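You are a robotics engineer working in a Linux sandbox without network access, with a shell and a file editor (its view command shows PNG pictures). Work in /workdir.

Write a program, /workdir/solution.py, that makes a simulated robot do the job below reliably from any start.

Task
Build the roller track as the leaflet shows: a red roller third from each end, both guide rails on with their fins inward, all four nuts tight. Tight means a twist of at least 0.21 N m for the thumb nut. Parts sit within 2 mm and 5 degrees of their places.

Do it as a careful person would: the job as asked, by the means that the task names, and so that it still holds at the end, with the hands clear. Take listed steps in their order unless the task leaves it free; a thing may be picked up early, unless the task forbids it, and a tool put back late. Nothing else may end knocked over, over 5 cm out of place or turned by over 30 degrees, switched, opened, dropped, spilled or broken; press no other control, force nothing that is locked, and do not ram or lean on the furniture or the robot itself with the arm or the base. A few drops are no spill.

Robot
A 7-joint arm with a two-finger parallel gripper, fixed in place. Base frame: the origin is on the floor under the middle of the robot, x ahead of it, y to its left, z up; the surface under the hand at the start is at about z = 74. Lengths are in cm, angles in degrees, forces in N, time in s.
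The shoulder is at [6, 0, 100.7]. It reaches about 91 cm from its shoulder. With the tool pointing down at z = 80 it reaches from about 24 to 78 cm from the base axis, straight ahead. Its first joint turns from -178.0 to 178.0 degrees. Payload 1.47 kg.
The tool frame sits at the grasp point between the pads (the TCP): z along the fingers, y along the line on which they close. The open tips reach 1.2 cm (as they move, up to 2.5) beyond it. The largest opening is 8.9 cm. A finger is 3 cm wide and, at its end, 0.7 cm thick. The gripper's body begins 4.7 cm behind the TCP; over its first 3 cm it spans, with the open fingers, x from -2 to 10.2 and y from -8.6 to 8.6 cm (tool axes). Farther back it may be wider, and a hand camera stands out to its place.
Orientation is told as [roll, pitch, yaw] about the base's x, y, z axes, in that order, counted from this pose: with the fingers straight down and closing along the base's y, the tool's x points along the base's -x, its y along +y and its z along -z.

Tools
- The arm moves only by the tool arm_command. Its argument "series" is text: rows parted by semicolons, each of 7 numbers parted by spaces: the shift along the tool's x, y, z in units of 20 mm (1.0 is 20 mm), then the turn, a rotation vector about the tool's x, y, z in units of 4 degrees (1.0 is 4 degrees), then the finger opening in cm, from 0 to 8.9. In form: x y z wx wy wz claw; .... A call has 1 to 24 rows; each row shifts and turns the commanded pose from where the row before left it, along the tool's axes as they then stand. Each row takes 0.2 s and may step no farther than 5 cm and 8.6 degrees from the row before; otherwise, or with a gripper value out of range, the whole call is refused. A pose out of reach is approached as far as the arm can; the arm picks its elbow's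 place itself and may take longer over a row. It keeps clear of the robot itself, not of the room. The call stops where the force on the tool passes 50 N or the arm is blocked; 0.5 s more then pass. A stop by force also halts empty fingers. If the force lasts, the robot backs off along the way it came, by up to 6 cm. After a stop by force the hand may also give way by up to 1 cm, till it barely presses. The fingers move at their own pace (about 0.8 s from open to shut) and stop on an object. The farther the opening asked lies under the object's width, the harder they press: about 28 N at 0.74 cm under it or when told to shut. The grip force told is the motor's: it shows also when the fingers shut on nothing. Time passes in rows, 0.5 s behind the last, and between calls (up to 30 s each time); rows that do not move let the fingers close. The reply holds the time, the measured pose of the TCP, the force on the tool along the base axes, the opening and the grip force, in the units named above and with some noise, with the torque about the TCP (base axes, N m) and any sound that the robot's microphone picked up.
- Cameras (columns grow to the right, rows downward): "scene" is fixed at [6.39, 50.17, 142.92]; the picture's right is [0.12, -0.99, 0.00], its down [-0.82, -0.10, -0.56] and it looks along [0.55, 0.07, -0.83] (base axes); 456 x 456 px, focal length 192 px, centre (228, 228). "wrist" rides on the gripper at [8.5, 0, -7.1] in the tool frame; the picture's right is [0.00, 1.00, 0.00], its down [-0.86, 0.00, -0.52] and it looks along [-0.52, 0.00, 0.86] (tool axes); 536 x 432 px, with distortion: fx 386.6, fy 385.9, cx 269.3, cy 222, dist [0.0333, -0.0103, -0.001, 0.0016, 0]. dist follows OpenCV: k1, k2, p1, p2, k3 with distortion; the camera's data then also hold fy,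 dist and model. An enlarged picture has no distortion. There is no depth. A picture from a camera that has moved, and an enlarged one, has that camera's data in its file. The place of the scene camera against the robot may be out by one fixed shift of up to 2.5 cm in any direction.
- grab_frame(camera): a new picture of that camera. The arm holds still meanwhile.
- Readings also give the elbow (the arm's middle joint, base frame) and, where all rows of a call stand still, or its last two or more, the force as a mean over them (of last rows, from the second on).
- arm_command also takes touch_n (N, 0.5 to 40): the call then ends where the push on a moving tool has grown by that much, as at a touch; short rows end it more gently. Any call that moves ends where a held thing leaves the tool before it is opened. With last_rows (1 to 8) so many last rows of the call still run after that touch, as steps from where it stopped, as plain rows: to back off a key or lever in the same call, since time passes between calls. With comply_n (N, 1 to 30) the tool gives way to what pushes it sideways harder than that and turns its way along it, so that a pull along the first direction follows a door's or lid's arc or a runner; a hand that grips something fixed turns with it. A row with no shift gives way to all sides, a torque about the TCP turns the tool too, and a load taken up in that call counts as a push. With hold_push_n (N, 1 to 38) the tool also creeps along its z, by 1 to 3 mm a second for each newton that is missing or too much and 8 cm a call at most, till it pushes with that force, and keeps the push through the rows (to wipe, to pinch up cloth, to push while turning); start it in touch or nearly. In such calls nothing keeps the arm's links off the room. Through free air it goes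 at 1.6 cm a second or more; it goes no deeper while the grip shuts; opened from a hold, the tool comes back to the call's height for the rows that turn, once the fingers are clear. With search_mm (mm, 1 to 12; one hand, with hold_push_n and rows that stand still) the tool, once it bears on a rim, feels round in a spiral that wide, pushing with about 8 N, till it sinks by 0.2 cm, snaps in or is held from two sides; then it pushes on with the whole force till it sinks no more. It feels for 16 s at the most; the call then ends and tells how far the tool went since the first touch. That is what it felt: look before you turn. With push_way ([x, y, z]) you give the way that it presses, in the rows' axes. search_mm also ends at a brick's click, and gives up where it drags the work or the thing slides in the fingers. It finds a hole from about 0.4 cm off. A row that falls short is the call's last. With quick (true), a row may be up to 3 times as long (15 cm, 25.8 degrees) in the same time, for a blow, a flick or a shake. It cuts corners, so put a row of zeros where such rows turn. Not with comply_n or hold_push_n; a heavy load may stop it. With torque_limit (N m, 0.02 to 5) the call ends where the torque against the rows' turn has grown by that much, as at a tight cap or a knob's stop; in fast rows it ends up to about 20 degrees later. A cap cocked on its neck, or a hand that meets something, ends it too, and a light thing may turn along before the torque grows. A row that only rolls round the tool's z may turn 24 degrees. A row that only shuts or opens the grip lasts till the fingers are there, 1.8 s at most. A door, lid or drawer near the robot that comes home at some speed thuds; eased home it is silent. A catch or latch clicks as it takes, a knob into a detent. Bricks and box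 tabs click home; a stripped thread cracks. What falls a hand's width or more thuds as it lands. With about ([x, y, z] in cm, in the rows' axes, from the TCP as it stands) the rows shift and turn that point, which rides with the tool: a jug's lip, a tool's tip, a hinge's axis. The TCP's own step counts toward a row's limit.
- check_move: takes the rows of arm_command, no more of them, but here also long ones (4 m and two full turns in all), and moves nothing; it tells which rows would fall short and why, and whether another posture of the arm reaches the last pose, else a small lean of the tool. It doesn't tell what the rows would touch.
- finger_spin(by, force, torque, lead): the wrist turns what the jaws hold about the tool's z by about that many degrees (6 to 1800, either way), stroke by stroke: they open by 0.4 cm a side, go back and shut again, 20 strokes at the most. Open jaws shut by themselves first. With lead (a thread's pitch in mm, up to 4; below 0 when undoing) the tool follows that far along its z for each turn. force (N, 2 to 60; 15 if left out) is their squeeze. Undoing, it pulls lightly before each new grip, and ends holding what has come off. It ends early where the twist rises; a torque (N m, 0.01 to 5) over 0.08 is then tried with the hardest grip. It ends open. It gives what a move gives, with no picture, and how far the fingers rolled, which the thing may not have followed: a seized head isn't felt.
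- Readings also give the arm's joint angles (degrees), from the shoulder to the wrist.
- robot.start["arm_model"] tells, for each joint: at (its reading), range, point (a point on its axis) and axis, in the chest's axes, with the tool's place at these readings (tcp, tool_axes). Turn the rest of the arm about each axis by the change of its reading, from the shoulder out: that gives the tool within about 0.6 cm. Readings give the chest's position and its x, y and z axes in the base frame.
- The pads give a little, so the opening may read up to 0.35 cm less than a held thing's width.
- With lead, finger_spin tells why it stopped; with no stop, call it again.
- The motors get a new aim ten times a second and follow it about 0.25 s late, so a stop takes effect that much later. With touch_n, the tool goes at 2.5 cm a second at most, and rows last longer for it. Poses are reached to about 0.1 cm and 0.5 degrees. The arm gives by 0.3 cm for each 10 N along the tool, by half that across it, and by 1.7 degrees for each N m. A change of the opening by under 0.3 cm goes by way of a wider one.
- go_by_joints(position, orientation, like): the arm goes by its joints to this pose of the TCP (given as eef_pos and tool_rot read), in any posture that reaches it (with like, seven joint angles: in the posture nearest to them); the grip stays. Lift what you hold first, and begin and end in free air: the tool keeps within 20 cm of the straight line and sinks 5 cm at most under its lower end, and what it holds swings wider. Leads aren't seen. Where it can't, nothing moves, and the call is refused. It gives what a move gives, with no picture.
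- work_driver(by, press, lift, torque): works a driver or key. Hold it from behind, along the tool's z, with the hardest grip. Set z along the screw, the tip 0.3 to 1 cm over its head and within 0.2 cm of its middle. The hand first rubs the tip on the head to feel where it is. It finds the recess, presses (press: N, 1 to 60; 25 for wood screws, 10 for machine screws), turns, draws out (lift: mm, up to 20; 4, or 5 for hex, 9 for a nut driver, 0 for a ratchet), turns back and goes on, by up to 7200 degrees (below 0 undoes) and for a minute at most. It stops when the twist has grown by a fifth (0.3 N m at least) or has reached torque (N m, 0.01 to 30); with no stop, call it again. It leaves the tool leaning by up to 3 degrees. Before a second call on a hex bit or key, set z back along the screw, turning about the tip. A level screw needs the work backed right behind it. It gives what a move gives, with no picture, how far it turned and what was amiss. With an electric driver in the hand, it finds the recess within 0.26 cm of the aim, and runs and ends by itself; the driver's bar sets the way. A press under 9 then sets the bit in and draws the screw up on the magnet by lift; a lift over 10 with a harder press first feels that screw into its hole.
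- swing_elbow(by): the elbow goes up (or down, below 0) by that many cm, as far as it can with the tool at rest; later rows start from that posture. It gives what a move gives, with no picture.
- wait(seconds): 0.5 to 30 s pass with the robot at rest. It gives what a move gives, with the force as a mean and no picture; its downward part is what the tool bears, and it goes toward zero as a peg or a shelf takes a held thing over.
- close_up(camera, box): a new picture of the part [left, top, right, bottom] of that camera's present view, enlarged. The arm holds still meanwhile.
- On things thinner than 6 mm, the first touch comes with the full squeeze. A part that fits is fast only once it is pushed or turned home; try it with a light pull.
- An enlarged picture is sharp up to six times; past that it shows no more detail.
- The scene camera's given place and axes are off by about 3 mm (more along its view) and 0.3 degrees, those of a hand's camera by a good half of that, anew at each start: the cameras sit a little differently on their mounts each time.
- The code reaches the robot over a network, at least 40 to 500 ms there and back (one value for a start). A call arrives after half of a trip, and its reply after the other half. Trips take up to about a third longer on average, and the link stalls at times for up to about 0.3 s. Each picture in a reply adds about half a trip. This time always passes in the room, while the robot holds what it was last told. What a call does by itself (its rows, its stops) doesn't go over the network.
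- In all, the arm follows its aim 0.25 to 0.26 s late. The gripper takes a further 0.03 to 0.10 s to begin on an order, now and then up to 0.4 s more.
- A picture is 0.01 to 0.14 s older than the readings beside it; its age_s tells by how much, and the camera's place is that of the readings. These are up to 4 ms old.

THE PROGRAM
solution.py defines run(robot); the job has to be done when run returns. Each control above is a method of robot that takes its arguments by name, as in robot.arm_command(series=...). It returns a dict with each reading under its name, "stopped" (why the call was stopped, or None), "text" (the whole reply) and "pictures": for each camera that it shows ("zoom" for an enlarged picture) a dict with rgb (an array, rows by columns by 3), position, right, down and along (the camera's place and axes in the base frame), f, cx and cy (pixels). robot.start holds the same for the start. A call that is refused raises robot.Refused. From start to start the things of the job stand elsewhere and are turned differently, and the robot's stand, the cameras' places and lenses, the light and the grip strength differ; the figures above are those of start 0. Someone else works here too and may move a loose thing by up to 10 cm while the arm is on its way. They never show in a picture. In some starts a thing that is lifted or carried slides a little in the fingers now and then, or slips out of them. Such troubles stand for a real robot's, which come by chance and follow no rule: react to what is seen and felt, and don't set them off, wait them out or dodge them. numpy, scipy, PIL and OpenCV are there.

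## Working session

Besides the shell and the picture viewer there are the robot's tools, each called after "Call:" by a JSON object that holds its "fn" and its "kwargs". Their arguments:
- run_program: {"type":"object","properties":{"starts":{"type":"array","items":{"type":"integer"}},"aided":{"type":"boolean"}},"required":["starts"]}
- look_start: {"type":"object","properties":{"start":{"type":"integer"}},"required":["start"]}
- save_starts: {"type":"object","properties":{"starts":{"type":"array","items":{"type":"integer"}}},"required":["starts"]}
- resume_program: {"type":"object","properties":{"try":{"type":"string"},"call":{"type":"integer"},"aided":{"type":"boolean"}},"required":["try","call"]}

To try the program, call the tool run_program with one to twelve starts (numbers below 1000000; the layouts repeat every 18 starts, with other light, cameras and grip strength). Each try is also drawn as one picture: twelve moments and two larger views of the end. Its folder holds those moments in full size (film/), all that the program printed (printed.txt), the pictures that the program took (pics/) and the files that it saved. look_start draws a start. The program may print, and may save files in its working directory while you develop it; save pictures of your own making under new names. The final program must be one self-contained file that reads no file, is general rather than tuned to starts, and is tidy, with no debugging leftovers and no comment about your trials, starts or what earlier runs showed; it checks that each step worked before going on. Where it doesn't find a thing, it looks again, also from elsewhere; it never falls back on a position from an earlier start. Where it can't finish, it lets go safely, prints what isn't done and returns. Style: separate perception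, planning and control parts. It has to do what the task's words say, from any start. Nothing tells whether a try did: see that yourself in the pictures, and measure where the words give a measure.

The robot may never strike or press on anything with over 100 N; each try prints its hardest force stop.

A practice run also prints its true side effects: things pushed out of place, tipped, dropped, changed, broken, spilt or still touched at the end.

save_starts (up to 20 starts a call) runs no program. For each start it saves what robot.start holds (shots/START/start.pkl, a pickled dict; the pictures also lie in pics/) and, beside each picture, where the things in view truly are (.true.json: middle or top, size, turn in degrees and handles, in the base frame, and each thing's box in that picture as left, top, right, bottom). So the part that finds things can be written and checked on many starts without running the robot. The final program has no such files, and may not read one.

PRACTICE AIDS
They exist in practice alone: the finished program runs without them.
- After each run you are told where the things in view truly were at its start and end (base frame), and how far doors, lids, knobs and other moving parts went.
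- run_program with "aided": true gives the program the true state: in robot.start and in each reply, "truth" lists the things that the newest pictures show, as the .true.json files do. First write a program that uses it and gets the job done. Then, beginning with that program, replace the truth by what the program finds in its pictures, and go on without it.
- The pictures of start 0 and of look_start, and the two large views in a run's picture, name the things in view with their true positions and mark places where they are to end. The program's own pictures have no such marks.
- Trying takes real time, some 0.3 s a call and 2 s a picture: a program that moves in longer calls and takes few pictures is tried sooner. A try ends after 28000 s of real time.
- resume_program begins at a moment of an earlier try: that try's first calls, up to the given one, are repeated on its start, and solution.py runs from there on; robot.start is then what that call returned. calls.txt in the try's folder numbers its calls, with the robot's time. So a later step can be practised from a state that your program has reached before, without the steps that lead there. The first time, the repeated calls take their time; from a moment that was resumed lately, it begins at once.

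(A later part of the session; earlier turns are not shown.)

```bash
cd /workdir/dev; cat src/p2b_parts.py | sed -n 1,470p
```

```text
# ---- The loose things --------------------------------------------------------

def outline(solids, covers, view, placement):
    """The edges of the outline that placed convex solids show to a camera above them, but for what `covers` hide."""
    def flatten(points):
        rays = apply(placement, points) - view.camera[:3, 3]
        return np.float32(100 * rays[:, :2] / np.maximum(-rays[:, 2:], 0.5))

    step = 0.007 * max(view.camera[2, 3] - placement[2, 3], 8)
    hulls = [solid[cv2.convexHull(flatten(solid), returnPoints=False).ravel()] for solid in solids + covers]
    pieces = []
    for hull in hulls[:len(solids)]:
        sides = np.roll(hull, -1, axis=0) - hull
        lengths = np.linalg.norm(sides, axis=1)
        ends = np.cumsum(lengths)
        runs = np.arange(step / 2, ends[-1], step)
        index = np.searchsorted(ends, runs)
        tangents = sides[index] / lengths[index, None]
        points = hull[index] + tangents * (runs - ends[index] + lengths[index])[:, None]
        bare = np.ones(len(points), bool)
        for other in (flatten(other) for other in hulls if other is not hull):
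            bare &= [cv2.pointPolygonTest(other, tuple(map(float, spot)), True) < 0.02 for spot in flatten(points)]
        pieces.append((points[bare], tangents[bare], hull.mean(axis=0) - points[bare]))
    return Edges(*map(np.vstack, zip(*pieces)))


class Kind:
    """What a kind of thing looks like.

    `image` is high on it, by `contrast` at least.  The search looks for a rectangle of `half_size` round `centre`,
    with the thing's origin `rest_z` above the bench.  `solids` give its outline, of which the share `clarity` must
    show, and `ends` are the points that tell how far it is from a place.  The fingers close on it across `width`,
    round `core`, along the axes marked in `pinched`, even if they stop `shortfall` too high; `play` is how far it
    may then be off along and about the tool's axes.  It is carried with `headroom` under it, and let go with
    `leeway` on each side.  `upsets` are the ways it may lie after a fall; on the frame it then rests at `perch_z`.
    """
    covers = upsets = []
    flanks = (-1, 1)
    turns = slides = (0,)
    rest_z, perch_z, clarity = 0.0, FRAME_TOP, 0.7
    core = (0, 0, 0)
    colour = body = alike = None

    def edges(self, view, placement):
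        return outline(self.solids, self.covers, view, placement)

    def axes(self, placement):
        """The axes along and about which `spread` counts."""
        return placement

    def centred(self, point, rotation=np.eye(3)):
        """The pose that has the thing's centre at the point."""
        return pose(point - rotation @ self.centre, rotation)

    def underside(self, placement):
        return apply(placement, np.vstack(self.solids))[:, 2].min()

    def resting(self, spot, rotation):
        """The pose that has the thing's centre over the spot, and its underside level with it."""
        placement = self.centred(spot, rotation)
        return raised(placement, spot[2] - self.underside(placement))

    def coloured(self, view, placement):
        return self.colour is None or view.colour(apply(placement, self.body)) == self.colour

    def genuine(self, view, placement):
        """Whether the details are right, where an outline has been found."""
        return True


class Roller(Kind):
    contrast = 0.14
    half_size, centre, rest_z, yaws = (ROLLER_HALF_BODY, ROLLER_RADIUS), (0, 0, 0), REST_Z, range(0, 180, 5)
    slides, spread = (0, -0.9, 0.9), (1, 1, 1.0, 0, 6, 5)
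    ends = box(span(ROLLER_HALF_BODY), (0,), (0,))
    width, pinched, play = 2 * ROLLER_RADIUS, (0, 1, 1), (0.5, 0.05, 0.3, 0, 4, 0.3)
    viewing_distance, shortfall, headroom, leeway = 26, 0.45, 1.3, 0.25
    covers = [turned([(end * ROLLER_HALF_BODY, PIN_RADIUS + 0.08), (end * ROLLER_HALF_LENGTH, PIN_RADIUS + 0.08)], 0)
              for end in (-1, 1)]
    body = box(np.linspace(-5, 5, 21), (-0.3, 0, 0.3), (0,))

    def __init__(self, colour):
        self.name, self.colour = f"{colour} roller", colour
        self.image = View.redness if colour == "red" else View.darkness
        radius = ROLLER_RADIUS - (0.022 if colour == "red" else 0.006)     # a glossy rim mirrors what lies round it
        self.solids = [turned([(end * (ROLLER_HALF_BODY - inset), radius - ROLLER_CHAMFER + inset)
                               for end in (-1, 1) for inset in (0, ROLLER_CHAMFER)], 0)]

    def genuine(self, view, placement):
        """The body must end in paler pins."""
        image, steps = self.image(view), []
        for end in (-1, 1):
            body, pin = (apply(placement, box(end * np.array(xs), (-0.15, 0, 0.15), (z,)))
                         for xs, z in (((4.6, 5.0), 0.4), ((6.0, 6.15, 6.3), 0.25)))
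            if view.shows(pin).all():
                steps.append(np.median(view.values(image, body)) - np.percentile(view.values(image, pin), 30))
        return bool(steps) and min(steps) > 0.06 and max(steps) > self.contrast

    def blocks(self, placement):
        return [Block(placement, (-5.75, 5.75), (0, 0), (0, 0), ROLLER_RADIUS)]


class Rail(Kind):
    name = "rail"
    image, contrast = staticmethod(View.yellowness), 0.16
    half_size, centre, yaws = (RAIL_HALF_LENGTH, 1.2), (0, 0.3, RAIL_THICKNESS), range(0, 360, 3)
    flanks = (-1,)
    clarity = 0.58                 # it may lie in a heap with the other one
    turns, slides = (0, 180), (0, -1.3, 1.3)
    upsets = [turn("xyz", (roll, pitch, yaw))
              for yaw in turns for roll, pitch in ((131.7, 0), (-90, 0), (0, 7), (0, -7))]
    spread = (1, 1, 1.5, 3, 3, 3)
    ends = box(span(STUD_X), (0, RAIL_FRONT), (0,))
    width, core, pinched, play = FIN_THICKNESS, (0, FIN_Y, 0), (0, 1, 0), (0.5, 0.05, 0.3, 0, 3, 0.1)
    viewing_distance, shortfall, headroom, leeway = 36, 0.5, 2.0, 0.4
    solids = [box(span(RAIL_HALF_LENGTH), (RAIL_BACK, RAIL_FRONT), (0, RAIL_THICKNESS)),
              np.vstack([box(span(half), FIN_FACES, (z,))
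                         for half, z in ((FIN_HALF_FOOT, RAIL_THICKNESS), (FIN_HALF_TOP, FIN_TOP))])]

    def edges(self, view, placement):
        pieces, outward = [super().edges(view, placement)], np.c_[ring(1, 24), np.zeros(24)]
        for x in span(STUD_X):
            rim, eye = (x, 0, 0) + RAIL_HOLE_RADIUS * outward, view.eye(placement) - (x, 0, 0)
            rim[:, 2] = np.where(eye[2] * (outward @ eye) > 0, RAIL_THICKNESS, 0)
            pieces.append((rim, np.cross((0, 0, 1), outward), outward))
        return Edges(*map(np.vstack, zip(*pieces)))

    def alike(self, points, beside):
        """Which edge points have the other rail beside them; the ends and the holes must show all the same."""
        return (beside.min(axis=1) > 2 * self.contrast) & (np.abs(points[:, 0]) < STUD_X - 0.5)

    def blocks(self, placement):
        return [Block(placement, span(RAIL_HALF_LENGTH), (RAIL_BACK, RAIL_FRONT), (0, RAIL_THICKNESS)),
                Block(placement, span(FIN_HALF_FOOT), FIN_FACES, (0, FIN_TOP))]


class FallenRail(Rail):
    """A rail that is held by its plate, as its fin cannot be reached."""
    width, core, pinched = RAIL_THICKNESS, (0, 0, RAIL_THICKNESS / 2), (0, 0, 1)
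    leeway = 0.3


class Nut(Kind):
    name = "nut"
    image, contrast = staticmethod(View.darkness), 0.14
    half_size, centre, yaws = (NUT_RADIUS, NUT_RADIUS), NUT_HEAD, (0,)
    perch_z = FRAME_TOP + RAIL_THICKNESS / 2
    spread = (1, 1, 1.0, 15, 15, 15)
    ends = box((0,), (0,), (0, NUT_HEIGHT))
    width, core, pinched, play = 2 * NUT_RADIUS, NUT_HEAD, (1, 1, 0), (0.5, 0.06, 0, 0, 0, 0)
    viewing_distance, shortfall, headroom, leeway = 24, 0.25, 0.9, 0.4
    solids = [turned([(COLLAR_HEIGHT, NUT_RADIUS - 0.05), (NUT_HEIGHT - 0.1, NUT_RADIUS - 0.03),
                      (NUT_HEIGHT, NUT_RADIUS - 0.1)], 2),
              turned([(0, COLLAR_RADIUS), (COLLAR_HEIGHT, COLLAR_RADIUS)], 2)]
    colour, body = "black", turned([(NUT_HEAD[2], 0.85)], 2)
    upsets = [turn("z", yaw) @ turn("y", 90) for yaw in range(0, 360, 45)]

    def axes(self, placement):
        return pose(apply(placement, NUT_HEAD))

    def face(self, view, placement):
        """The height of the face that looks at the camera, or None if the nut is seen from its side."""
        eye = view.eye(placement)
        return None if abs(eye[2]) < 0.55 * np.linalg.norm(eye) else NUT_HEIGHT * (eye[2] > 0)

    def edges(self, view, placement):
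        pieces, face = [super().edges(view, placement)], self.face(view, placement)
        if face is not None and np.linalg.norm(view.eye(placement)) < 20:
            outward = np.c_[ring(1, 24), np.zeros(24)]
            pieces.append(((0, 0, face) + NUT_HOLE_RADIUS * outward, np.cross((0, 0, 1), outward), -outward))
        return Edges(*map(np.vstack, zip(*pieces)))

    def hole(self, view, placement):
        """How much darker the picture is where the hole should be than round it."""
        face = self.face(view, placement)
        if face is None:
            return 0.0
        rim, middle = (view.values(view.brightness(), apply(placement, turned([(face, r) for r in radii], 2)))
                       for radii in ((0.5, 0.6), (0.1, 0.2, 0.27)))
        return rim.mean() - middle.mean()

    def genuine(self, view, placement):
        """The nut must be in full view, and a face that is near enough to tell must have a hole in it."""
        face = self.face(view, placement)
        if not view.shows(apply(placement, self.body)).all():
            return False
        if face is None or np.linalg.norm(view.eye(placement)) > 32:
            return True
        rim, middle = (view.values(view.brightness(), apply(placement, turned([(face, r) for r in radii], 2)))
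                       for radii in ((0.65,), (0.1, 0.25, 0.4)))
        return np.abs(middle - np.median(rim)).max() > 0.12

    def blocks(self, placement):
        return [Block(placement, (-0.6, 0.6), (-0.6, 0.6), (0.65, 0.65), 0.75)]


class Leaflet(Kind):
    name = "leaflet"
    image, contrast = staticmethod(View.whiteness), 0.06
    half_size, centre, yaws = (LEAFLET_HALF_WIDTH, 0.7), (0, 0.7, 0), range(0, 360, 3)
    flanks = (-1,)
    spread = (3, 1, 0, 2, 0, 3)
    leaning = pose(rotation=turn("x", -LEAFLET_LEAN))
    solids = [apply(leaning, box(span(LEAFLET_HALF_WIDTH), (0, 0.1), (0, LEAFLET_HEIGHT)))]

    def edges(self, view, placement):
        face = rectangle(-LEAFLET_HALF_WIDTH, LEAFLET_HALF_WIDTH, 0.2, LEAFLET_HEIGHT, 0)
        return Edges(*(vectors @ turn("x", 90 - LEAFLET_LEAN).T for vectors in polygon_edges([face])))

    def blocks(self, placement):
        return [Block(placement @ self.leaning, span(LEAFLET_HALF_WIDTH), (0, 1), (0, LEAFLET_HEIGHT)),
                Block(placement, span(LEAFLET_HALF_WIDTH), (6, 20), (0, 11))]


class Rest(Kind):
    name = "roller rest"
    image, contrast = staticmethod(View.whiteness), 0.06
    half_size, centre, yaws = (REST_HALF_LENGTH, REST_HALF_WIDTH), (0, 0, 0), range(0, 180, 6)
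    spread = (1.5, 1.5, 0, 0, 0, 5)
    sections = [(span(REST_HALF_WIDTH), (0, REST_PLATE)),
                ((COMB_INNER, REST_HALF_WIDTH), (0, REST_TOP)), ((-COMB_INNER, -REST_HALF_WIDTH), (0, REST_TOP))]
    solids = [box(span(REST_HALF_LENGTH), ys, zs) for ys, zs in sections]

    def blocks(self, placement):
        return [Block(placement, span(REST_HALF_LENGTH), ys, zs) for ys, zs in self.sections]


RED_ROLLER, BLACK_ROLLER = Roller("red"), Roller("black")
RAIL, FALLEN_RAIL, NUT, LEAFLET, REST = Rail(), FallenRail(), Nut(), Leaflet(), Rest()
ROLLERS = (RED_ROLLER, BLACK_ROLLER)

Part = namedtuple("Part", "kind pose sureness")
Part.__doc__ = "A part where it was last seen, with the share of its outline that showed sharply."
Place = namedtuple("Place", "kind pose name")
Place.__doc__ = "Where a part is to go."


LEVEL = (1, 1, 0, 0, 0, 1)         # the freedom of a thing that stays level
SHADOW_WIDTH = 1.3                 # round a part that lies on the bench


def search(kind, view, bench):
    """Rough poses at which a patch of the kind's size stands out from what lies beside it."""
    plan = Plan.under([view], bench + kind.rest_z + kind.centre[2], 0.2)
    image, shown = plan.redraw(view, kind.image(view))
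    image[~shown] = np.median(image[shown])
    length, width = kind.half_size
    ticks = np.arange(-int(length / plan.cell) - 8, int(length / plan.cell) + 9) * plan.cell
    grid, scores = np.stack(np.meshgrid(ticks, ticks), axis=-1), []
    for yaw in kind.yaws:
        along, across = np.moveaxis(grid @ turn("z", yaw)[:2, :2], -1, 0)
        beyond = np.maximum(np.abs(along) - length, np.abs(across) - width)
        inner, flanks = beyond < -0.15, [(beyond > 0.1) & (beyond < 0.8) & (side * across > 0) for side in kind.flanks]
        scores.append(np.min([cv2.filter2D(image, -1, np.float32(inner / inner.sum() - flank / flank.sum()))
                              for flank in flanks], axis=0))
    scores, poses = np.array(scores) * shown, []
    while scores.max() > kind.contrast and len(poses) < 24:
        choice, row, column = np.unravel_index(scores.argmax(), scores.shape)
        poses.append(flat_pose(*plan.place(column, row), plan.z, kind.yaws[choice]))
        local = np.abs(apply(inverse(poses[-1]), plan.points))
        near = (local[..., 0] < 1.6 * length) & (local[..., 1] < width + 0.9)
        for index in np.flatnonzero(np.abs(wrap(np.subtract(kind.yaws, kind.yaws[choice]), 180)) < 200 / length):
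            scores[index][near] = 0
    return poses


def fit_part(kind, views, guesses, spread=None, reaches=(12, 6, 3, 1.5), axes=None):
    """Refines the best of several guesses at a pose, which may be off by `spread` along and about `axes` or its own."""
    images = [kind.image(view) for view in views]
    spread = np.maximum(kind.spread if spread is None else spread, 1e-4)
    slack = 1.0 + 0.04 * views[-1].focal[0] / np.linalg.norm(views[-1].eye(guesses[0])[1:])

    def refine(guess):
        pivot = kind.axes(guess) if axes is None else axes
        local = inverse(pivot) @ guess

        def locate(values, view):
            return pivot @ small_pose(values) @ local, view.camera

        fit = fit_edges(views, images, kind.edges, locate, spread, reaches, kind.contrast / 4, slack, kind.alike)
        return locate(fit.values, views[0])[0], fit

    return max(map(refine, guesses), key=lambda result: result[1].merit())


def sharpest_fit(kind, views, guesses, spread):
    """As fit_part, for a thing so small that the edges of shadows may pass for its own."""
    return max((fit_part(kind, views, [guess], spread) for guess in guesses),
               key=lambda result: result[1].merit() * (0.5 + sharpness(kind, views[-1], result[0])))


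def refit(part, views, bench, guesses=()):
    """The part's pose by several views, and whether it lies plainly: level and upright, on the bench or in its rest.

    With more than two views, all the ways that it may lie are tried.
    """
    kind, guesses = part.kind, [part.pose, *guesses]
    if kind is NUT:
        return refit_nut(part, views, bench)
    placement, fit = fit_part(kind, views, guesses)
    if kind is RAIL and len(views) > 2 and fit.support < 0.95:
        placement, fit = refit_rail((placement, fit), views, bench)
    level = kind.centred(np.r_[apply(placement, kind.centre)[:2], bench + kind.rest_z + kind.centre[2]],
                         turn("z", heading(placement[:3, 0])))
    REC.note('refit', placement[:3, 3], 'tilt', tilt(placement), 'dev', deviation(kind, level, placement), 'sup', fit.support)  #DEV
    if deviation(kind, level, placement) > 0.35 or fit.support < 0.7:
        return placement, False
    return fit_part(kind, views, [level], np.multiply(kind.spread, LEVEL), (6, 3, 1.5))[0], True


def refit_rail(first, views, bench):
    """Tries the rail rolled all the way round from a first fit; among outlines that are alike, upright is favoured."""
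    middle, yaw, results = apply(first[0], RAIL.centre), heading(first[0][:3, 0]), [first]
    for swing, roll in product(RAIL.turns, range(0, 360, 30)):
        guess = RAIL.centred(middle, turn("xz", (roll, yaw + swing)))
        results.append(fit_part(RAIL, views, [guess], (2, 2, 2, 10, 8, 3), (30, 15, 6, 3, 1.5)))
    REC.note('rolls', [(round(tilt(p)), round(RAIL.underside(p) - bench, 1), round(f.support, 2), round(f.merit(), 1)) for p, f in sorted(results, key=lambda r: -r[1].merit())[:6]])  #DEV

    def merit(result):
        placement, fit = result
        return RAIL.underside(placement) > bench - 0.6, fit.merit() * max(1, 1.2 - tilt(placement) / 150)

    return max(results, key=merit)


def refit_nut(part, views, bench):
    """Tells which way up a nut lies by its outline, its hole and its height; a slant takes more than two views."""
    middle, flat = apply(part.pose, NUT_HEAD), [np.eye(3), turn("y", 180)]
    results = [fit_part(NUT, views, [NUT.centred(middle, rotation)], (1, 1, 1, 0, 0, 0)) for rotation in flat]
    if len(views) > 2:
        results += [fit_part(NUT, views, [NUT.centred(middle, rotation)]) for rotation in flat + NUT.upsets]

    def merit(result):
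        placement, fit = result
        height = NUT.underside(placement) - bench
        return (fit.support + 0.15 * np.mean([NUT.hole(view, placement) for view in views[-3:]])
                + 0.04 * (abs(height) < 0.22) + 0.03 * (tilt(placement) % 180 < 0.1) - 0.3 * max(0, -0.15 - height))

    placement, fit = max(results, key=merit)
    REC.note('refit', placement[:3, 3], 'nut', [(round(tilt(p)), round(NUT.underside(p) - bench, 2), round(f.support, 2), round(merit((p, f)), 2)) for p, f in sorted(results, key=merit)[::-1][:4]])  #DEV
    steady = 90 * round(tilt(placement) / 90)
    if abs(tilt(placement) - steady) > 12:
        return placement, False
    middle = apply(placement, NUT_HEAD)
    rotation = turn("z", heading(placement[:3, 2]) * (steady == 90)) @ turn("y", steady)
    on_bench = abs(NUT.underside(NUT.centred(middle, rotation)) - bench) < 0.25
    level = NUT.resting(np.r_[middle[:2], bench], rotation) if on_bench else NUT.centred(middle, rotation)
    placement = fit_part(NUT, views, [level], (1, 1, not on_bench, 0, 0, 8 * (steady == 90)), (6, 3, 1.5))[0]
    return placement, on_bench and steady == 0 and fit.support > 0.8


def still_there(part, view):
    return fit_part(part.kind, [view], [part.pose], np.multiply(part.kind.spread, 0.05), (3, 1.5))[1].support > 0.6


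def squared_up(kind, held):
    """A part's pose in the tool's axes once the fingers have closed on it, given the one before."""
    way = held[1, :3] * kind.pinched
    way /= np.linalg.norm(way)
    pivot = apply(inverse(held), PADS[:3, 3])
    pivot -= way * (way @ (pivot - kind.core))
    rotation = Rotation.from_rotvec(np.cross(held[:3, :3] @ way, (0, 1, 0))).as_matrix() @ held[:3, :3]
    return pose(PADS[:3, 3] - rotation @ pivot, rotation)


def fit_held(kind, view, held):
    """Where the view shows a part in the tool's axes, given where it was; None if it is not there."""
    pads, reaches = view.tool @ PADS, (20, 10, 5, 2, 1.5)

    def guesses(pitches):
        return [pads @ pose((x, 0, 0), turn("y", pitch)) @ inverse(PADS) @ held
                for x, pitch in product((0, -0.7, 0.7), pitches)]

    placement, fit = fit_part(kind, [view], guesses([0]), np.multiply(kind.play, LEVEL), reaches, pads)
    REC.note('held', kind.name, (inverse(view.tool) @ placement)[:3, 3], 'was', held[:3, 3], 'sup', fit.support)  #DEV
    if kind is not NUT:
        slid, better = fit_part(kind, [view], guesses([0, -8, 8]), kind.play, reaches, pads)
        REC.note('   free', (inverse(view.tool) @ slid)[:3, 3], 'rot', rotation_vector((inverse(view.tool) @ slid)[:3, :3] @ held[:3, :3].T), 'sup', better.support, 'dev', deviation(kind, slid, placement))  #DEV
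        if deviation(kind, slid, placement) > 0.45 or fit.support < better.support - 0.2:
            placement, fit = slid, better
    return squared_up(kind, inverse(view.tool) @ placement) if fit.support > 0.55 else None


def seen_in_place(place, views):
    """Whether the views show the right part at the place; they tell its height less well than the rest."""
    kind = place.kind
    placement, fit = fit_part(kind, views, [place.pose], np.multiply(kind.spread, 0.2), (6, 3, 1.5))
    off = np.abs(apply(placement, kind.ends) - apply(place.pose, kind.ends)).max(axis=0)
    REC.note('check', place.name, len(views), 'sup', fit.support, 'off', off, kind.coloured(views[-1], placement))  #DEV
    return fit.support > 0.5 and np.all(off < (0.35, 0.35, 0.75)) and kind.coloured(views[-1], placement)


def share_shown(kind, view, placement):
    return view.shows(apply(placement, kind.edges(view, placement).points)).mean()


def sharpness(kind, view, placement):
    """The share of the outline in view that stands out strongly, as a shadow's does not."""
    points, *_, shown = find_edges(view, kind.image(view), kind.edges(view, placement), placement, view.camera, 2.5,
                                   0.7 * kind.contrast, kind.alike)
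    return len(points) / max(shown, 1)


def overlap(view, a, b):
    """The share of the pixels of two parts that they have in common."""
    first, second = (view.mask([apply(part.pose, solid) for solid in part.kind.solids], 0) for part in (a, b))
    return np.sum(first & second) / max(1, np.sum(first | second))


def deviation(kind, a, b):
    """How far apart two poses put a part, at the most; a roller may be either way round."""
    ends, others = apply(a, kind.ends), apply(b, kind.ends)
    ways = (others, others[::-1]) if kind in ROLLERS else (others,)
    return min(np.linalg.norm(ends - way, axis=1).max() for way in ways)


def find_leaflet(views, frame):
    """The pose of the leaflet that stands behind the frame, if the first view shows its foot."""
    guesses = [rough @ pose(-np.array(LEAFLET.centre)) for rough in search(LEAFLET, views[0], frame[2, 3])
               if apply(inverse(frame), rough[:3, 3])[1] > WALL_OUTER + 4 and rough[:3, 1] @ frame[:3, 1] > 0.5]
    if not guesses:
        return None
    placement, fit = fit_part(LEAFLET, views, [guesses[0] @ pose((x, 0, 0)) for x in (-4, -2, 0, 2, 4)])
    return placement if fit.support > 0.4 else None


def find_rest(view, frame):
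    """The roller rest at the end of the frame that the view looks at, if it shows one."""
    end = np.sign(view.eye(frame)[0])
    guesses = [rough @ flat_pose(x, 0, 0, yaw) for rough in search(REST, view, frame[2, 3])
               if np.linalg.norm(apply(inverse(frame), rough[:3, 3]) - (end * 27, 0, 0)) < 18
               for x, yaw in product((0, -1.5, 1.5), (0, 90))]
    if not guesses:
        return None
    placement, fit = fit_part(REST, [view], guesses, reaches=(20, 10, 5, 2, 1.5))
    REC.note('rest', apply(inverse(frame), placement[:3, 3]), wrap(heading(placement[:3, 0]) - heading(frame[:3, 0]), 180), fit.support, len(guesses))  #DEV
    return Part(REST, placement, fit.support) if fit.support > 0.6 else None


def bench_tint(views, frame):
    """The tint of the bare bench, as the strip in front of the frame has it."""
    strip = apply(frame, box(range(-12, 13), (-10, -11, -12, -13), (0,)))
    return np.median(np.concatenate([view.values(view.tint(), strip)[view.shows(strip)] for view in views]))


def free_bench(view, part, scene):
    """A function that tells how far points on the bench are from the nearest thing but the frame and this part."""
    plan = Plan.under([view], scene.bench, 0.15, limit=40)
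    image, shown = plan.redraw(view, np.log(cv2.GaussianBlur(view.rgb, (0, 0), 1.0) + 12))
    slope = np.hypot(cv2.Sobel(image, -1, 1, 0), cv2.Sobel(image, -1, 0, 1)).max(axis=2) / (8 * plan.cell)
    own = plan.redraw(view, view.mask([apply(part.pose, solid) for solid in part.kind.solids + part.kind.covers], 3))[0]
    apart = cv2.distanceTransform(np.uint8(own == 0), cv2.DIST_L2, 5) * plan.cell
    even = (slope < 0.45) | (apart < SHADOW_WIDTH)
    bare = shown & even & (np.abs(plan.redraw(view, view.tint())[0] - scene.tint) < 0.05)
    bare |= (apart < (0.8 if part.kind is NUT else 0.5)) | scene.over_frame(plan.points, 0.6)
    room = cv2.distanceTransform(np.uint8(bare), cv2.DIST_L2, 5) * plan.cell

    def distance(points):
        return cv2.remap(room, np.float32((points[None, :, :2] - plan.low) / plan.cell), None, cv2.INTER_LINEAR)[0]

    return distance


# ---- Parts that have fallen onto the frame -----------------------------------

def resting_rollers(frame, seats, yaws):
    """The middles and directions with which a roller can lie on or by the frame, and on rollers seated at these x."""
    grid = box(np.arange(-80, 81) * SLOT_PITCH / 10, np.arange(-28, 29) * 0.4, np.radians(yaws))
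```

```bash
cd /workdir/dev; cat src/p2b_parts.py | sed -n 470,730p; cat t45.py; cat t46.py; cat mkres.py; cat png_run.py
```

```text
    grid = box(np.arange(-80, 81) * SLOT_PITCH / 10, np.arange(-28, 29) * 0.4, np.radians(yaws))
    ways = np.c_[np.cos(grid[:, 2]), np.sin(grid[:, 2])]
    runs = np.array([0.8, 2, 3, 4, 4.8, 5.6, 6.0, 6.4], np.float32)
    radii = np.where(runs > ROLLER_HALF_BODY, PIN_RADIUS, ROLLER_RADIUS)
    in_slot = np.where(runs > ROLLER_HALF_BODY, SEAT_Z, FRAME_TOP + PIN_RADIUS)

    def axis_heights(end):
        x, y = grid[:, :1] + end * runs * ways[:, :1], np.abs(grid[:, 1:2] + end * runs * ways[:, 1:])
        slotted = (np.abs(wrap(x - SLOT_X[0], SLOT_PITCH)) < SLOT_HALF_MOUTH) & (np.abs(x) < SLOT_X[-1] + 1)
        outside = (np.abs(x) > FRAME_HALF_LENGTH) | (y > WALL_OUTER)
        heights = np.select([outside, y < COMB_INNER, slotted & (y < WALL_INNER)],
                            [radii, FRAME_FLOOR + radii, in_slot], FRAME_TOP + radii)
        for seat in seats:
            rise = ((radii + ROLLER_RADIUS) ** 2 - (x - seat) ** 2) * (y < ROLLER_HALF_BODY)
            heights = np.maximum(heights, (rise > 0) * (SEAT_Z + np.sqrt(rise.clip(0))))
        return np.float32(heights)

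    back, front = axis_heights(-1)[:, :, None], axis_heights(1)[:, None, :]
    slopes = (front - back) / (runs[:, None] + runs)
    levels = (back + slopes * runs[:, None]).reshape(len(grid), -1)
    directions = np.c_[ways, slopes.reshape(len(grid), -1)[np.arange(len(grid)), levels.argmax(axis=1)]]
    directions /= np.linalg.norm(directions, axis=1, keepdims=True)
    return apply(frame, np.c_[grid[:, :2], levels.max(axis=1)]), directions @ frame[:3, :3].T


def roller_pose(middle, direction):
    return pose(middle, turn("z", heading(direction)) @ turn("y", -np.degrees(np.arcsin(direction[2]))))


def along_rollers(view, image, middles, directions, spots):
    """The image at spots that are given by their distances along and across each roller; 0 where it is not seen."""
    across = np.cross(directions, view.camera[:3, 3] - middles)
    across /= np.linalg.norm(across, axis=1, keepdims=True)
    values = []
    for run, offset in spots:
        pixels = np.round(view.project(middles + run * directions + offset * across)).astype(int)
        values.append(np.where(view.sees(pixels), image[pixels[:, 1] % view.height, pixels[:, 0] % view.width], np.nan))
    return np.array(values)


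def pins_shown(view, middles, directions):
    """How many ends of each roller show a pin, as a spot that is paler than the body and than what lies beside it."""
    image, count = cv2.GaussianBlur(view.darkness(), (0, 0), 0.8), 0
    spots = np.array([(6.05, 0), (6.05, -0.6), (6.05, 0.6), (5.2, 0), (4.3, 0), (3.4, 0)])
    for end in (-1, 1):
        pin, *others = along_rollers(view, image, middles, directions, end * spots)
        count += np.nan_to_num(np.tanh(4 * (np.min(others, axis=0) - pin))).clip(0)
    return count


def outlined_roller(kind, views, frame, seats):
    """The pose of a roller on or by the frame, other than the seated ones, whose outline or pins all the views show."""
    middles, directions = resting_rollers(frame, seats, range(0, 180, 3))
    sides, ends = list(product(np.linspace(-5.2, 5.2, 6), (-1, 1))), list(product((-1, 1), (-0.3, 0.3)))
    inner = [(run, 0.53 * side) for run, side in sides] + [(5.2 * end, offset) for end, offset in ends]
    outer = [(run, 0.9 * side) for run, side in sides] + [(6.2 * end, offset) for end, offset in ends]
    scores = 0
    for view in views:
        image = cv2.GaussianBlur(kind.image(view), (0, 0), 0.8)
        steps = np.subtract(*(along_rollers(view, image, middles, directions, spots) for spots in (inner, outer)))
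        scores += np.nansum(np.tanh(2 * steps / kind.contrast), axis=0)
        scores += 4 * pins_shown(view, middles, directions)
    scores /= len(inner) * len(views)
    for seat in seats:
        local = apply(inverse(frame), middles) - (seat, 0, SEAT_Z)
        scores[(np.abs(local) < (0.5, 1.0, 0.5)).all(axis=1) & (np.abs(directions @ frame[:3, 0]) < 0.08)] = 0
    for _ in range(4):
        best = scores.argmax()
        guess = roller_pose(middles[best], directions[best])
        placement, fit = fit_part(kind, views, [guess], np.multiply(kind.spread, 0.4), (4, 2.5, 1.5))
        REC.note('outlined', apply(inverse(frame), placement[:3, 3]), heading(placement[:3, 0]) - heading(frame[:3, 0]), tilt(placement), 'score', scores[best], 'sup', fit.support, 'dev', deviation(kind, guess, placement), [kind.coloured(view, placement) for view in views])  #DEV
        clear = fit.support > (0.6 if scores[best] > 0.9 else 0.84) and deviation(kind, guess, placement) < 1
        if clear and sum(not kind.coloured(view, placement) for view in views) < 2 \
                and all(deviation(kind, frame @ flat_pose(seat, 0, SEAT_Z, 90), placement) > 1.2 for seat in seats):
            return placement
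        scores[np.linalg.norm(np.cross(middles - middles[best], directions[best]), axis=1) < 0.9] = 0
    return None


def covering_roller(views, frame, seats):
    """The pose of a black roller that lies on the seated ones, where it only shows by the pale teeth that it hides."""
    middles, directions = resting_rollers(frame, seats, [90])
    spots = list(product(np.linspace(-5.6, 5.6, 57), (-0.5, -0.25, 0, 0.25, 0.5)))
    scores = 0
    for view in views:
        tops = cv2.erode(view.mask([apply(frame, top) for top in frame_tops()], 0), np.ones((3, 3), np.uint8))
        green = view.rgb[..., 1]
        black = view.rgb.max(axis=2) < 0.5 * np.median(green[(tops > 0) & (view.fingers == 0)])
        scores += np.nansum(along_rollers(view, np.where(black, 1.0 * tops, -0.5), middles, directions, spots), axis=0)
    best = scores.argmax()
    REC.note('covering', apply(inverse(frame), middles[best]), directions[best, 2], scores[best])  #DEV
    return roller_pose(middles[best], directions[best]) if scores[best] > 5 else None


def fallen_roller(kind, views, scene):
    """A roller that lies on the frame outside the filled places, if the views show one."""
    seats = [apply(inverse(scene.frame), place.pose[:3, 3])[0] for place in scene.filled if place.kind in ROLLERS]
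    placement = outlined_roller(kind, views, scene.frame, seats)
    if placement is None and kind is BLACK_ROLLER:
        placement = covering_roller(views, scene.frame, seats)
    return None if placement is None else Part(kind, placement, 1.0)


def disc_scores(view, rims, holes):
    """How much the picture is like a nut's face round these points: dark and even, with a rim and a hole."""
    image = cv2.GaussianBlur(view.brightness(), (0, 0), 0.7)

    def circles(middles, radius):
        points = middles[:, None] + np.c_[ring(radius, 16), np.zeros(16)]
        return np.where(view.shows(points), view.sample(image, view.project(points)), np.nan)

    face = circles(rims, NUT_RADIUS - 0.3)
    level = np.median(face, axis=1, keepdims=True)
    rim, uneven = (np.tanh(np.abs(np.nan_to_num(values - level)) / 0.15).mean(axis=1)
                   for values in (circles(rims, NUT_RADIUS + 0.25), face))
    hole = np.tanh((np.median(circles(holes, 0.55), axis=1) - circles(holes, 0.15).mean(axis=1)) / 0.2)
    dark = level[:, 0] < np.log(0.6 * view.light + 12)
    return np.nan_to_num(dark * (rim - 1.5 * uneven + 0.6 * hole)).clip(0)


def fallen_nut(views, scene):
    """A nut that lies flat between the frame's walls, if the views show one; they do not tell which way up."""
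    spots = apply(scene.frame, box(np.arange(-80, 81) * 0.2, np.arange(-22, 23) * 0.2, (FRAME_FLOOR, ON_ROLLERS)))
    scores = np.max([np.mean([disc_scores(view, spots + (0, 0, rim), spots + (0, 0, NUT_HEIGHT)) for view in views], 0)
                     for rim in (NUT_HEIGHT, NUT_HEIGHT - COLLAR_HEIGHT)], axis=0)
    REC.note('disc', apply(inverse(scene.frame), spots[scores.argmax()]), scores.max())  #DEV
    return Part(NUT, pose(spots[scores.argmax()], scene.frame[:3, :3]), 1.0) if scores.max() > 0.42 else None


# ---- What is known of the bench ----------------------------------------------

class Scene:
    """The frame, the leaflet, the loose parts where they were last seen, and the places that are filled."""

    def __init__(self, frame):
        self.frame, self.bench = frame, frame[2, 3]
        self.leaflet = self.tint = None
        self.parts, self.filled = [], []

    def walls(self, top=FRAME_TOP):
        return [Block(self.frame, span(FRAME_HALF_LENGTH), (side * COMB_INNER, side * WALL_OUTER), (0, top))
                for side in (-1, 1)]

    def board(self):
        return [] if self.leaflet is None else LEAFLET.blocks(self.leaflet)

    def screens(self):
        return self.walls(FRAME_TOP - 0.2) + self.board()

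    def obstacles(self, but=None):
        return self.board() + self.work(but)

    def work(self, but=None):
        blocks = self.walls()
        blocks += [Block(self.frame, (x, x), (y, y), (0, STUD_TOP - 0.3), 0.3)
                   for x in span(STUD_X) for y in span(STUD_Y)]
        blocks.append(Block(self.frame, span(FRAME_HALF_LENGTH), span(COMB_INNER), (0, FRAME_FLOOR)))
        for thing in self.parts + self.filled:
            if thing is not but:
                blocks += thing.kind.blocks(thing.pose)
        return blocks

    def over_frame(self, points, margin=0.0):
        local = np.abs(apply(inverse(self.frame), points))
        return (local[..., 0] < FRAME_HALF_LENGTH + margin) & (local[..., 1] < WALL_OUTER + margin)

    def between_walls(self, point):
        return self.over_frame(point, 0.5) and abs(apply(inverse(self.frame), point)[1]) < COMB_INNER

    def in_wall(self, point):
        return any(wall.distance(point) < 0 for wall in self.walls())

    def loose(self, kind):
        return [part for part in self.parts if part.kind is kind]

    def forget(self, part):
        self.parts = [other for other in self.parts if other is not part]

    def replace(self, part, placement):
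        self.forget(part)
        self.parts.append(part._replace(pose=placement))
        return self.parts[-1]

    def has(self, place):
        return any(other is place for other in self.filled)

    def vacate(self, place):
        self.filled = [other for other in self.filled if other is not place]

    def update(self, view, kinds):
        """Takes in what the view shows of these kinds, and drops what it ought to show but does not."""
        self.parts = [part for part in self.parts if part.kind in kinds]
        for kind in kinds:
            for old in self.loose(kind):
                if share_shown(kind, view, old.pose) > 0.9:
                    self.forget(old)
            for new in self._sightings(kind, view):
                twins = [old for old in self.loose(kind) if self._coincide(old, new) or overlap(view, old, new) > 0.7]
                if all(old.sureness <= new.sureness + 0.1 for old in twins) \
                        and not any(self._in_line(place, new, view) for place in self.filled if place.kind is kind):
                    for old in twins:
                        self.forget(old)
                    self.parts.append(new)

    @staticmethod
    def _coincide(a, b, shifts=((0, 0, 0),), margin=0.4):
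        """Whether two parts lie the same way, with the middle of b, shifted by one of the shifts, in a."""
        middles = apply(b.pose, b.kind.centre) + shifts
        return abs(a.pose[:3, 0] @ b.pose[:3, 0]) > 0.97 * (a.kind is not NUT) \
            and min(block.distance(middles).min() for block in a.kind.blocks(a.pose)) < margin

    def _in_line(self, place, part, view):
        """Whether what was taken for a loose part is the one at the place, at a height that was misjudged."""
        ray = apply(part.pose, part.kind.centre) - view.camera[:3, 3]
        return self._coincide(place, part, np.outer(np.linspace(-4, 4, 81), ray / np.linalg.norm(ray)), 0.0)

    def _guesses(self, kind, view, rough, rotations):
        """Poses in line with a rough one, on the bench or in a rest, and on the frame where that is in line too."""
        eye, guesses = view.camera[:3, 3], []
        for rotation, floor in product(rotations, (self.bench, self.bench + kind.perch_z)):
            rotation = rough[:3, :3] @ rotation
            height = apply(kind.resting(np.r_[0, 0, floor], rotation), kind.centre)[2]
            height = max(height, self.bench + kind.rest_z)
            middle = eye + (rough[:3, 3] - eye) * (height - eye[2]) / (rough[2, 3] - eye[2])
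            if not self.in_wall(middle) if floor == self.bench else self.over_frame(middle, 1.0):
                guesses += [kind.centred(middle, rotation) @ pose((slide, 0, 0)) for slide in kind.slides]
        return [guess for guess in guesses if share_shown(kind, view, guess) > 0.3]

    def _sightings(self, kind, view):
        """The parts of a kind that the view shows: most lie level, but one that has fallen may lie anyhow."""
        upright = [turn("z", yaw) for yaw in kind.turns]
        spread = np.multiply(kind.spread, (1, 1, 0.1 if kind is NUT else 1, 1, 1, 1))
        for rough in search(kind, view, self.bench):
            guesses = self._guesses(kind, view, rough, upright)
            if not guesses:
                continue
            placement, fit = fit_part(kind, [view], guesses, spread * LEVEL)
            if kind in ROLLERS and not kind.coloured(view, placement):
                continue
            for upsets in ([], kind.upsets) if kind is RAIL else (kind.upsets,):
                if fit.support > 0.85 and kind.genuine(view, placement):
                    break
                fitter = sharpest_fit if kind is NUT else fit_part
                other, better = fitter(kind, [view], guesses + self._guesses(kind, view, rough, upsets), spread)
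                needed = max(0.8, fit.support + 0.1) if kind is NUT else fit.support - 0.02
                if better.support > needed and abs(other[2, 3] - self.bench - 3) < 4:
                    placement, fit = other, better
            shown, sharp = share_shown(kind, view, placement), sharpness(kind, view, placement)
            if kind is NUT and tilt(placement) > 20:
                clear = shown > 0.9 and sharp > (0.84 if self.over_frame(placement[:3, 3], 1.0) else 0.72)
            else:
                clear = shown > 0.4 and min(fit.support, sharp + 0.1) > (kind if shown > 0.9 else Kind).clarity
            if clear and kind.coloured(view, placement) and kind.genuine(view, placement):
                yield Part(kind, placement, shown * sharp)
from png_run import *
R=PngRun('038_start145'); sc=R.scene; L=lambda p:apply(inverse(R.frame),p).round(2)
P=[p for s in places(R.frame) for p in s]; sc.filled=[p for p in P if p.name not in('far right nut','far left nut')]
REC.on=False
for ns in ([450,452,454,457],[467,469,474],[548,550,552,555],[620,622,624,627],[694,696],[705,707],[717],[727,729]):
    vs=[R.view(n) for n in ns]; sc.parts=[]; sc.update(vs[0],[NUT])
    parts=[p for p in sc.parts if L(p.pose[:3,3])[0]<-16]
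    if not parts: print(ns,'none'); continue
    part=parts[0]; pl,plain=refit(part,vs,sc.bench) if len(vs)>1 else (part.pose,None); part=part._replace(pose=pl)
    print(ns,L(pl[:3,3]),'tilt',round(tilt(pl)),'under',round(NUT.underside(pl)-sc.bench,2),plain,'hover',[ (L(v.tool[:3,3]).tolist(),round(wrap(heading(v.tool[:3,0])-heading(R.frame[:3,0])))) for v in vs[1:2]])
    if ns[0] in(450,548):
        bare=free_bench(vs[0],part,sc); g=box(np.arange(-26,-13,0.1),np.arange(14,0,-0.1),(0,)); im=bare(apply(R.frame,g)).reshape(130,140).T
        cv2.imwrite(f'b{ns[0]}.png',cv2.resize(np.uint8(np.clip(im*120+40*(im>0),0,255)),None,fx=4,fy=4,interpolation=0))
        failed=[];drags=[]
        for k in range(12):
            wary=len(failed)>len(drags); blocks=sc.obstacles(but=part)
            gr=choose_grasp(part,sc,blocks,bare,failed,wary)
            if gr is not None:
                failed.append(gr.tool); print('  grasp',round(wrap(heading(gr.tool[:3,0])-heading(R.frame[:3,0]))),'lean',round(lean_of(gr.tool)),gr[1:],'seen',bench_room(gr.tool,gr.opening,bare,sc))
            else:
                d=choose_drag(part,sc,failed,drags,bare); drags.append(part.pose if d is None else d.tool)
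                print('  drag',None if d is None else ((R.frame[:3,:3].T@d.shift).round(1),round(wrap(heading(d.tool[:3,0])-heading(R.frame[:3,0])))))
            if k>5: break
v=R.view(450); plan=Plan((-26,0),(-13,14),0,0.025); pts=apply(R.frame,plan.points); im=v.sample(v.rgb,v.project(pts))[::-1,:,::-1]
tile([np.uint8(im)]+[cv2.imread(f'b{n}.png') for n in (450,548)],3)
from png_run import *
ims=[]
def one(R,ns,tag):
    for n in ns:
        v=R.view(n); t=time.time(); print(tag,n,end=' '); p=find_rest(v,R.frame); 
        if p is None: print('   NONE',round(time.time()-t,1))
        im=overlay(v,REST,p.pose,1) if p else np.uint8(v.rgb[:,:,::-1]).copy(); ims.append(cv2.resize(im,None,fx=.75,fy=.75,interpolation=cv2.INTER_AREA))
R=Run('034_start138'); one(R,[4,6,109,111],'034')
for s in range(132,144):
    R=Run(f'033_start{s}'); ns=[n for n in R.have[:14] if abs(R.view(n).eye(R.frame)[0])>18 and R.view(n).eye(R.frame)[2]>45][-2:]; one(R,ns,s)
tile(ims[:20],4)
# mkres.py RUN 'filled names predicate (python expr on i=stage index, n=name)' 'todo expr' [extra file]
import pickle,sys,numpy as np
run,filled,todo=sys.argv[1:4]
frame,corr=pickle.load(open(f'/workdir/runs/{run}/cal.pkl','rb'))
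s=f'''

def _build(self):
    frame=np.array({frame.tolist()}); corr=np.array({corr.tolist()})
    _pk.dump((frame, corr), open('cal.pkl', 'wb'))
    self.scene,self.stages,self.arm.correction=Scene(frame),places(frame),corr
    P=self.all_places(); S=self.stages
    slot=lambda p:int(p.name.split()[-1]) if p.kind in ROLLERS else 0
    self.scene.filled=[p for p in P if {filled}]
    self.arm.opening=self.arm.gap; self.clear_hand()
    self.survey(); self.troubled=True
    todo=[p for p in P if {todo}]
    while self.vacancies(todo):
        v=self.vacancies(todo); NOW[0]=v[0].name
        self.fill([p for p in v if p.kind is v[0].kind])
    self.review(todo)
Job.build=_build
NOW=[None]
'''
if len(sys.argv)>4: s+=open(sys.argv[4]).read()
open('/workdir/dev/x_res.py','w').write(s)
from common import *
MOUNT=pose((8.5,0,-7.1),np.linalg.svd(np.array([[0,1,0],[-0.86,0,-0.52],[-0.52,0,0.86]]).T)[0]@np.linalg.svd(np.array([[0,1,0],[-0.86,0,-0.52],[-0.52,0,0.86]]).T)[2])
class PngRun:
    def __init__(s,run):
        import os
        s.dir=f'/workdir/runs/{run}'; s.corr=np.eye(4); s.scene=None
        s.have=sorted(int(f.split('/')[-1][:-10]) for f in glob.glob(s.dir+'/pics/*_wrist.png'))
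        c=f'/workdir/dev/cal_{run}.pkl'
        if not os.path.exists(c):
            k,f=next((k,f) for k in range(1,9) for f in [find_frame(s.view(s.have[k]))] if f is not None); fr,co,fit=measure_frame([s.view(n) for n in s.have[k+1:k+6]],f); print('fit',k,fit.support); pickle.dump((fr,co,k),open(c,'wb'))
        s.frame,s.corr,k=pickle.load(open(c,'rb')); s.scene=Scene(s.frame)
        vs=[s.view(n) for n in s.have[k+6:k+9]]; s.scene.tint=bench_tint(vs,s.frame); s.scene.leaflet=find_leaflet(vs,s.frame)
    def view(s,n,gap=8.9):
        p=json.load(open(f'{s.dir}/pics/{n:03d}_wrist.json')); p['rgb']=cv2.imread(f'{s.dir}/pics/{n:03d}_wrist.png')[:,:,::-1]
        cam=camera_pose(p); v=View(p,cam@s.corr,cam@inverse(MOUNT),gap)
        if s.scene: v.screens=s.scene.screens()
        return v
```

```bash
cd /workdir/dev; cat common.py; cat build.sh final.sh; cat t44.py; ls ../runs | tr '\n' ' '; sed -n 1,75p src/p1_base.py
```

```text
import pickle,sys,glob,time,json
exec(''.join(open(f).read() for f in sorted(glob.glob('/workdir/dev/src/p*.py'))))
def mkview(s):
    r=s['read']; tool=pose(r['eef_pos'],Rotation.from_euler('xyz',r['tool_rot'],degrees=True).as_matrix()@HAND_DOWN)
    return View(s['pic'],camera_pose(s['pic']),tool,r['finger_gap'])
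def survey(i): return [mkview(s) for s in pickle.load(open(f'/workdir/dev/survey/{i}.pkl','rb'))]
def truth(i):
    T={}
    for s in pickle.load(open(f'/workdir/dev/survey/{i}.pkl','rb')):
        for t in s['truth']: T[(t['name'],tuple(t['centre']))]=t
    return list(T.values())
def draw(view,pts,sc=1,im=None,col=(255,0,255),camera=None):
    if im is None: im=cv2.resize(np.uint8(view.rgb[:,:,::-1]),None,fx=sc,fy=sc,interpolation=cv2.INTER_CUBIC)
    for u,v in (view.project(pts,camera)+.5)*sc-.5:
        if 0<=u<im.shape[1]-1 and 0<=v<im.shape[0]-1: im[int(round(v)),int(round(u))]=col
    return im
def tile(ims,cols,out='/workdir/dev/v.png'):
    H=max(i.shape[0] for i in ims);W=max(i.shape[1] for i in ims)
    M=np.zeros(((len(ims)+cols-1)//cols*H,cols*W,3),np.uint8)
    for k,i in enumerate(ims): M[k//cols*H:k//cols*H+i.shape[0],k%cols*W:k%cols*W+i.shape[1]]=i
    cv2.imwrite(out,M)
np.set_printoptions(suppress=True,linewidth=200)
def pics(run): return [pickle.load(open(f,'rb')) for f in sorted(glob.glob(f'/workdir/runs/{run}/p0*.pkl'))]
class _R:
    def note(s,*a):
        if getattr(s,'on',True): print('#',*[np.round(x,3).tolist() if isinstance(x,(np.ndarray,float)) else x for x in a])
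REC=_R()
class Run:
    def __init__(s,run):
        s.dir=f'/workdir/runs/{run}'; s.frame,s.corr=pickle.load(open(s.dir+'/cal.pkl','rb')); s.scene=Scene(s.frame)
        have=[int(f[-8:-4]) for f in sorted(glob.glob(s.dir+'/p0*.pkl'))]; s.have=have
        s.scene.tint=bench_tint([s.view(n) for n in have[6:9]],s.frame)
    def view(s,n):
        v=mkview(pickle.load(open(f'{s.dir}/p{n:04d}.pkl','rb'))); v.camera=v.camera@s.corr; v.screens=s.scene.screens(); return v
def overlay(v,kind,p,sc=2,im=None):
    pts=apply(p,kind.edges(v,p).points); return draw(v,pts[v.shows(pts)],sc,im)
#!/bin/bash
# build.sh [experiment file] : core + experiment + recorder
cd /workdir/dev
cat src/p*.py $1 devfoot.py > ../solution.py && python3 -m py_compile ../solution.py
#!/bin/bash
cd /workdir/dev
cat src/p*.py | grep -v '#DEV' > ../solution.py && python3 -m py_compile ../solution.py
grep -n 'REC\b\|_pk\|DEV\|open(' ../solution.py
awk 'length>120 {print "long: "FNR}' ../solution.py
python3 - <<'PY'
import ast,re,builtins
src=open('/workdir/solution.py').read(); tree=ast.parse(src)
defs=[n.name for n in ast.walk(tree) if isinstance(n,(ast.FunctionDef,ast.ClassDef))]
for n in tree.body:
    if isinstance(n,ast.Assign):
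        for t in n.targets: defs+=[x.id for x in ast.walk(t) if isinstance(x,ast.Name)]
    if isinstance(n,(ast.Import,ast.ImportFrom)): defs+=[a.asname or a.name for a in n.names]
print('unused:',[d for d in set(defs) if len(re.findall(r'\b'+d+r'\b',src))<2 and d!='run'])
ns={}; exec(compile(src,'s','exec'),ns)
import symtable
def walk(t):
    for s in t.get_symbols():
        if s.is_global() and s.is_referenced() and s.get_name() not in ns and not hasattr(builtins,s.get_name()): print('undefined',s.get_name(),t.get_name())
    for c in t.get_children(): walk(c)
walk(symtable.symtable(src,'s','exec'))
for f in ast.walk(tree):
    if isinstance(f,ast.FunctionDef):
        st={x.id for x in ast.walk(f) if isinstance(x,ast.Name) and isinstance(x.ctx,ast.Store)}
        ld={x.id for x in ast.walk(f) if isinstance(x,ast.Name) and isinstance(x.ctx,ast.Load)}
        if st-ld-{'_'}: print('unused local',f.name,st-ld-{'_'})
PY
wc -l ../solution.py; md5sum ../solution.py
import cv2,glob,sys,numpy as np
ims=[]
for spec in sys.argv[1:]:
    d,ns=spec.split(':')
    for n in ns.split(','):
        im=cv2.imread(f'/workdir/runs/{d}/pics/{int(n):03d}_wrist.png'); im=cv2.resize(im,(402,324),interpolation=cv2.INTER_AREA); cv2.putText(im,d[-3:]+' '+n,(5,20),0,0.6,(0,0,255),2); ims.append(im)
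while len(ims)%4: ims.append(ims[0]*0)
cv2.imwrite('/workdir/dev/v.png',np.vstack([np.hstack(ims[i:i+4]) for i in range(0,len(ims),4)]))
002_start1 003_start2 004_start2 005_start2 006_start2 007_start2 008_start0 008_start1 008_start2 008_start3 008_start4 008_start5 008_start6 008_start7 008_start8 009_start10 009_start11 009_start12 009_start13 009_start14 009_start15 009_start16 009_start17 009_start9 010_start2 010_start6 011_start17 012_start2 013_start2 014_start0 014_start1 014_start5 014_start7 015_start0 015_start1 015_start5 015_start7 016_start0 016_start1 016_start17 016_start9 017_start15 017_start2 017_start3 017_start8 018_start12 018_start2 018_start6 018_start7 019_start6 020_start21 020_start25 020_start31 020_start33 021_start20 021_start39 021_start49 021_start51 022_start49 023_start49 024_start49 025_start100 025_start101 025_start102 025_start103 025_start104 025_start105 025_start106 025_start107 026_start101 027_start108 027_start109 027_start110 027_start111 027_start112 027_start113 027_start114 027_start115 027_start116 027_start117 027_start118 027_start119 028_start100 028_start103 028_start110 028_start115 029_start115 030_start120 030_start121 030_start122 030_start123 030_start124 030_start125 030_start126 030_start127 030_start128 030_start129 030_start130 030_start131 031_start120 032_start120 033_start132 033_start133 033_start134 033_start135 033_start136 033_start137 033_start138 033_start139 033_start140 033_start141 033_start142 033_start143 034_start138 035_start138 036_start138 037_start138 038_start144 038_start145 038_start146 038_start147 038_start148 038_start149 038_start150 038_start151 038_start152 038_start153 038_start154 038_start155 """Builds the roller track: red rollers, black rollers, guide rails, thumb nuts.

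Lengths are in cm, angles in degrees, forces in N.  A pose is a 4 x 4 matrix.
Every part has its own axes: x along its length, z up.
"""
import re
from collections import namedtuple
from functools import lru_cache
from itertools import chain, permutations, product

import cv2
import numpy as np
from scipy import fft
from scipy.spatial.transform import Rotation

# =============================================================================
# Dimensions
# =============================================================================

BENCH_Z = 74.0                     # first guess; measured along with the frame

# Frame: origin on the bench under its middle.
FRAME_HALF_LENGTH = 15.8
FRAME_TOP = 3.6
FRAME_FLOOR = 0.4
COMB_INNER, COMB_OUTER = 5.8, 6.5
WALL_INNER, WALL_OUTER = 6.75, 8.0
SLOT_PITCH = 2.6
SLOT_X = (np.arange(10) - 4.5) * SLOT_PITCH
SLOT_HALF_MOUTH = 0.64
RED_SLOTS = (2, 7)
SEAT_Z = 2.8                       # axis of a roller that lies in its slots
STUD_X, STUD_Y, STUD_TOP = 14.5, 7.3, 5.0

# Roller: origin in its middle.
ROLLER_RADIUS = 0.7
ROLLER_HALF_BODY = 5.65
ROLLER_HALF_LENGTH = 6.45
ROLLER_CHAMFER = 0.15
PIN_RADIUS = 0.3
REST_Z = 1.6                       # axis of a roller that lies in a rest

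# Roller rest: a plate with a comb along each side; origin in the middle of its underside.
REST_HALF_LENGTH, REST_HALF_WIDTH = 8.2, 6.6
REST_PLATE, REST_TOP = 0.35, 1.9

# Rail: origin on the underside, midway between the holes; the fin is at +y.
RAIL_HALF_LENGTH = 15.8
RAIL_BACK, RAIL_FRONT = -0.9, 1.5
RAIL_THICKNESS = 0.45
RAIL_HOLE_RADIUS = 0.36
FIN_Y, FIN_THICKNESS = 1.1, 0.7
FIN_FACES = (FIN_Y - FIN_THICKNESS / 2, FIN_Y + FIN_THICKNESS / 2)
FIN_TOP = 2.3
FIN_HALF_FOOT, FIN_HALF_TOP = 11.45, 9.9

# Thumb nut: a knurled head on a collar; origin in the middle of the collar's underside.
NUT_RADIUS = 1.4
NUT_HEIGHT = 1.4
NUT_HOLE_RADIUS = 0.34
COLLAR_RADIUS, COLLAR_HEIGHT = 0.8, 0.52
NUT_HEAD = np.array([0, 0, (COLLAR_HEIGHT + NUT_HEIGHT) / 2])
THREAD_PITCH_MM = 1.0
ON_ROLLERS = 3.4                   # underside of a nut that has fallen onto two seated rollers
ON_STUD = 0.66                     # how high above its place a nut is with the stud's tip in its hole

# Leaflet: a leaning board; origin in the middle of its foot, y towards its back.
LEAFLET_HALF_WIDTH, LEAFLET_HEIGHT, LEAFLET_LEAN = 21.0, 30.0, 27.0

# Hand.
OPEN = 8.9
FINGER_HALF_WIDTH = 1.5
FINGER_THICKNESS = 0.7
TIP = 2.5                          # how far nearly shut fingers reach past the TCP
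HAND_DOWN = np.diag([-1.0, 1.0, -1.0])
```

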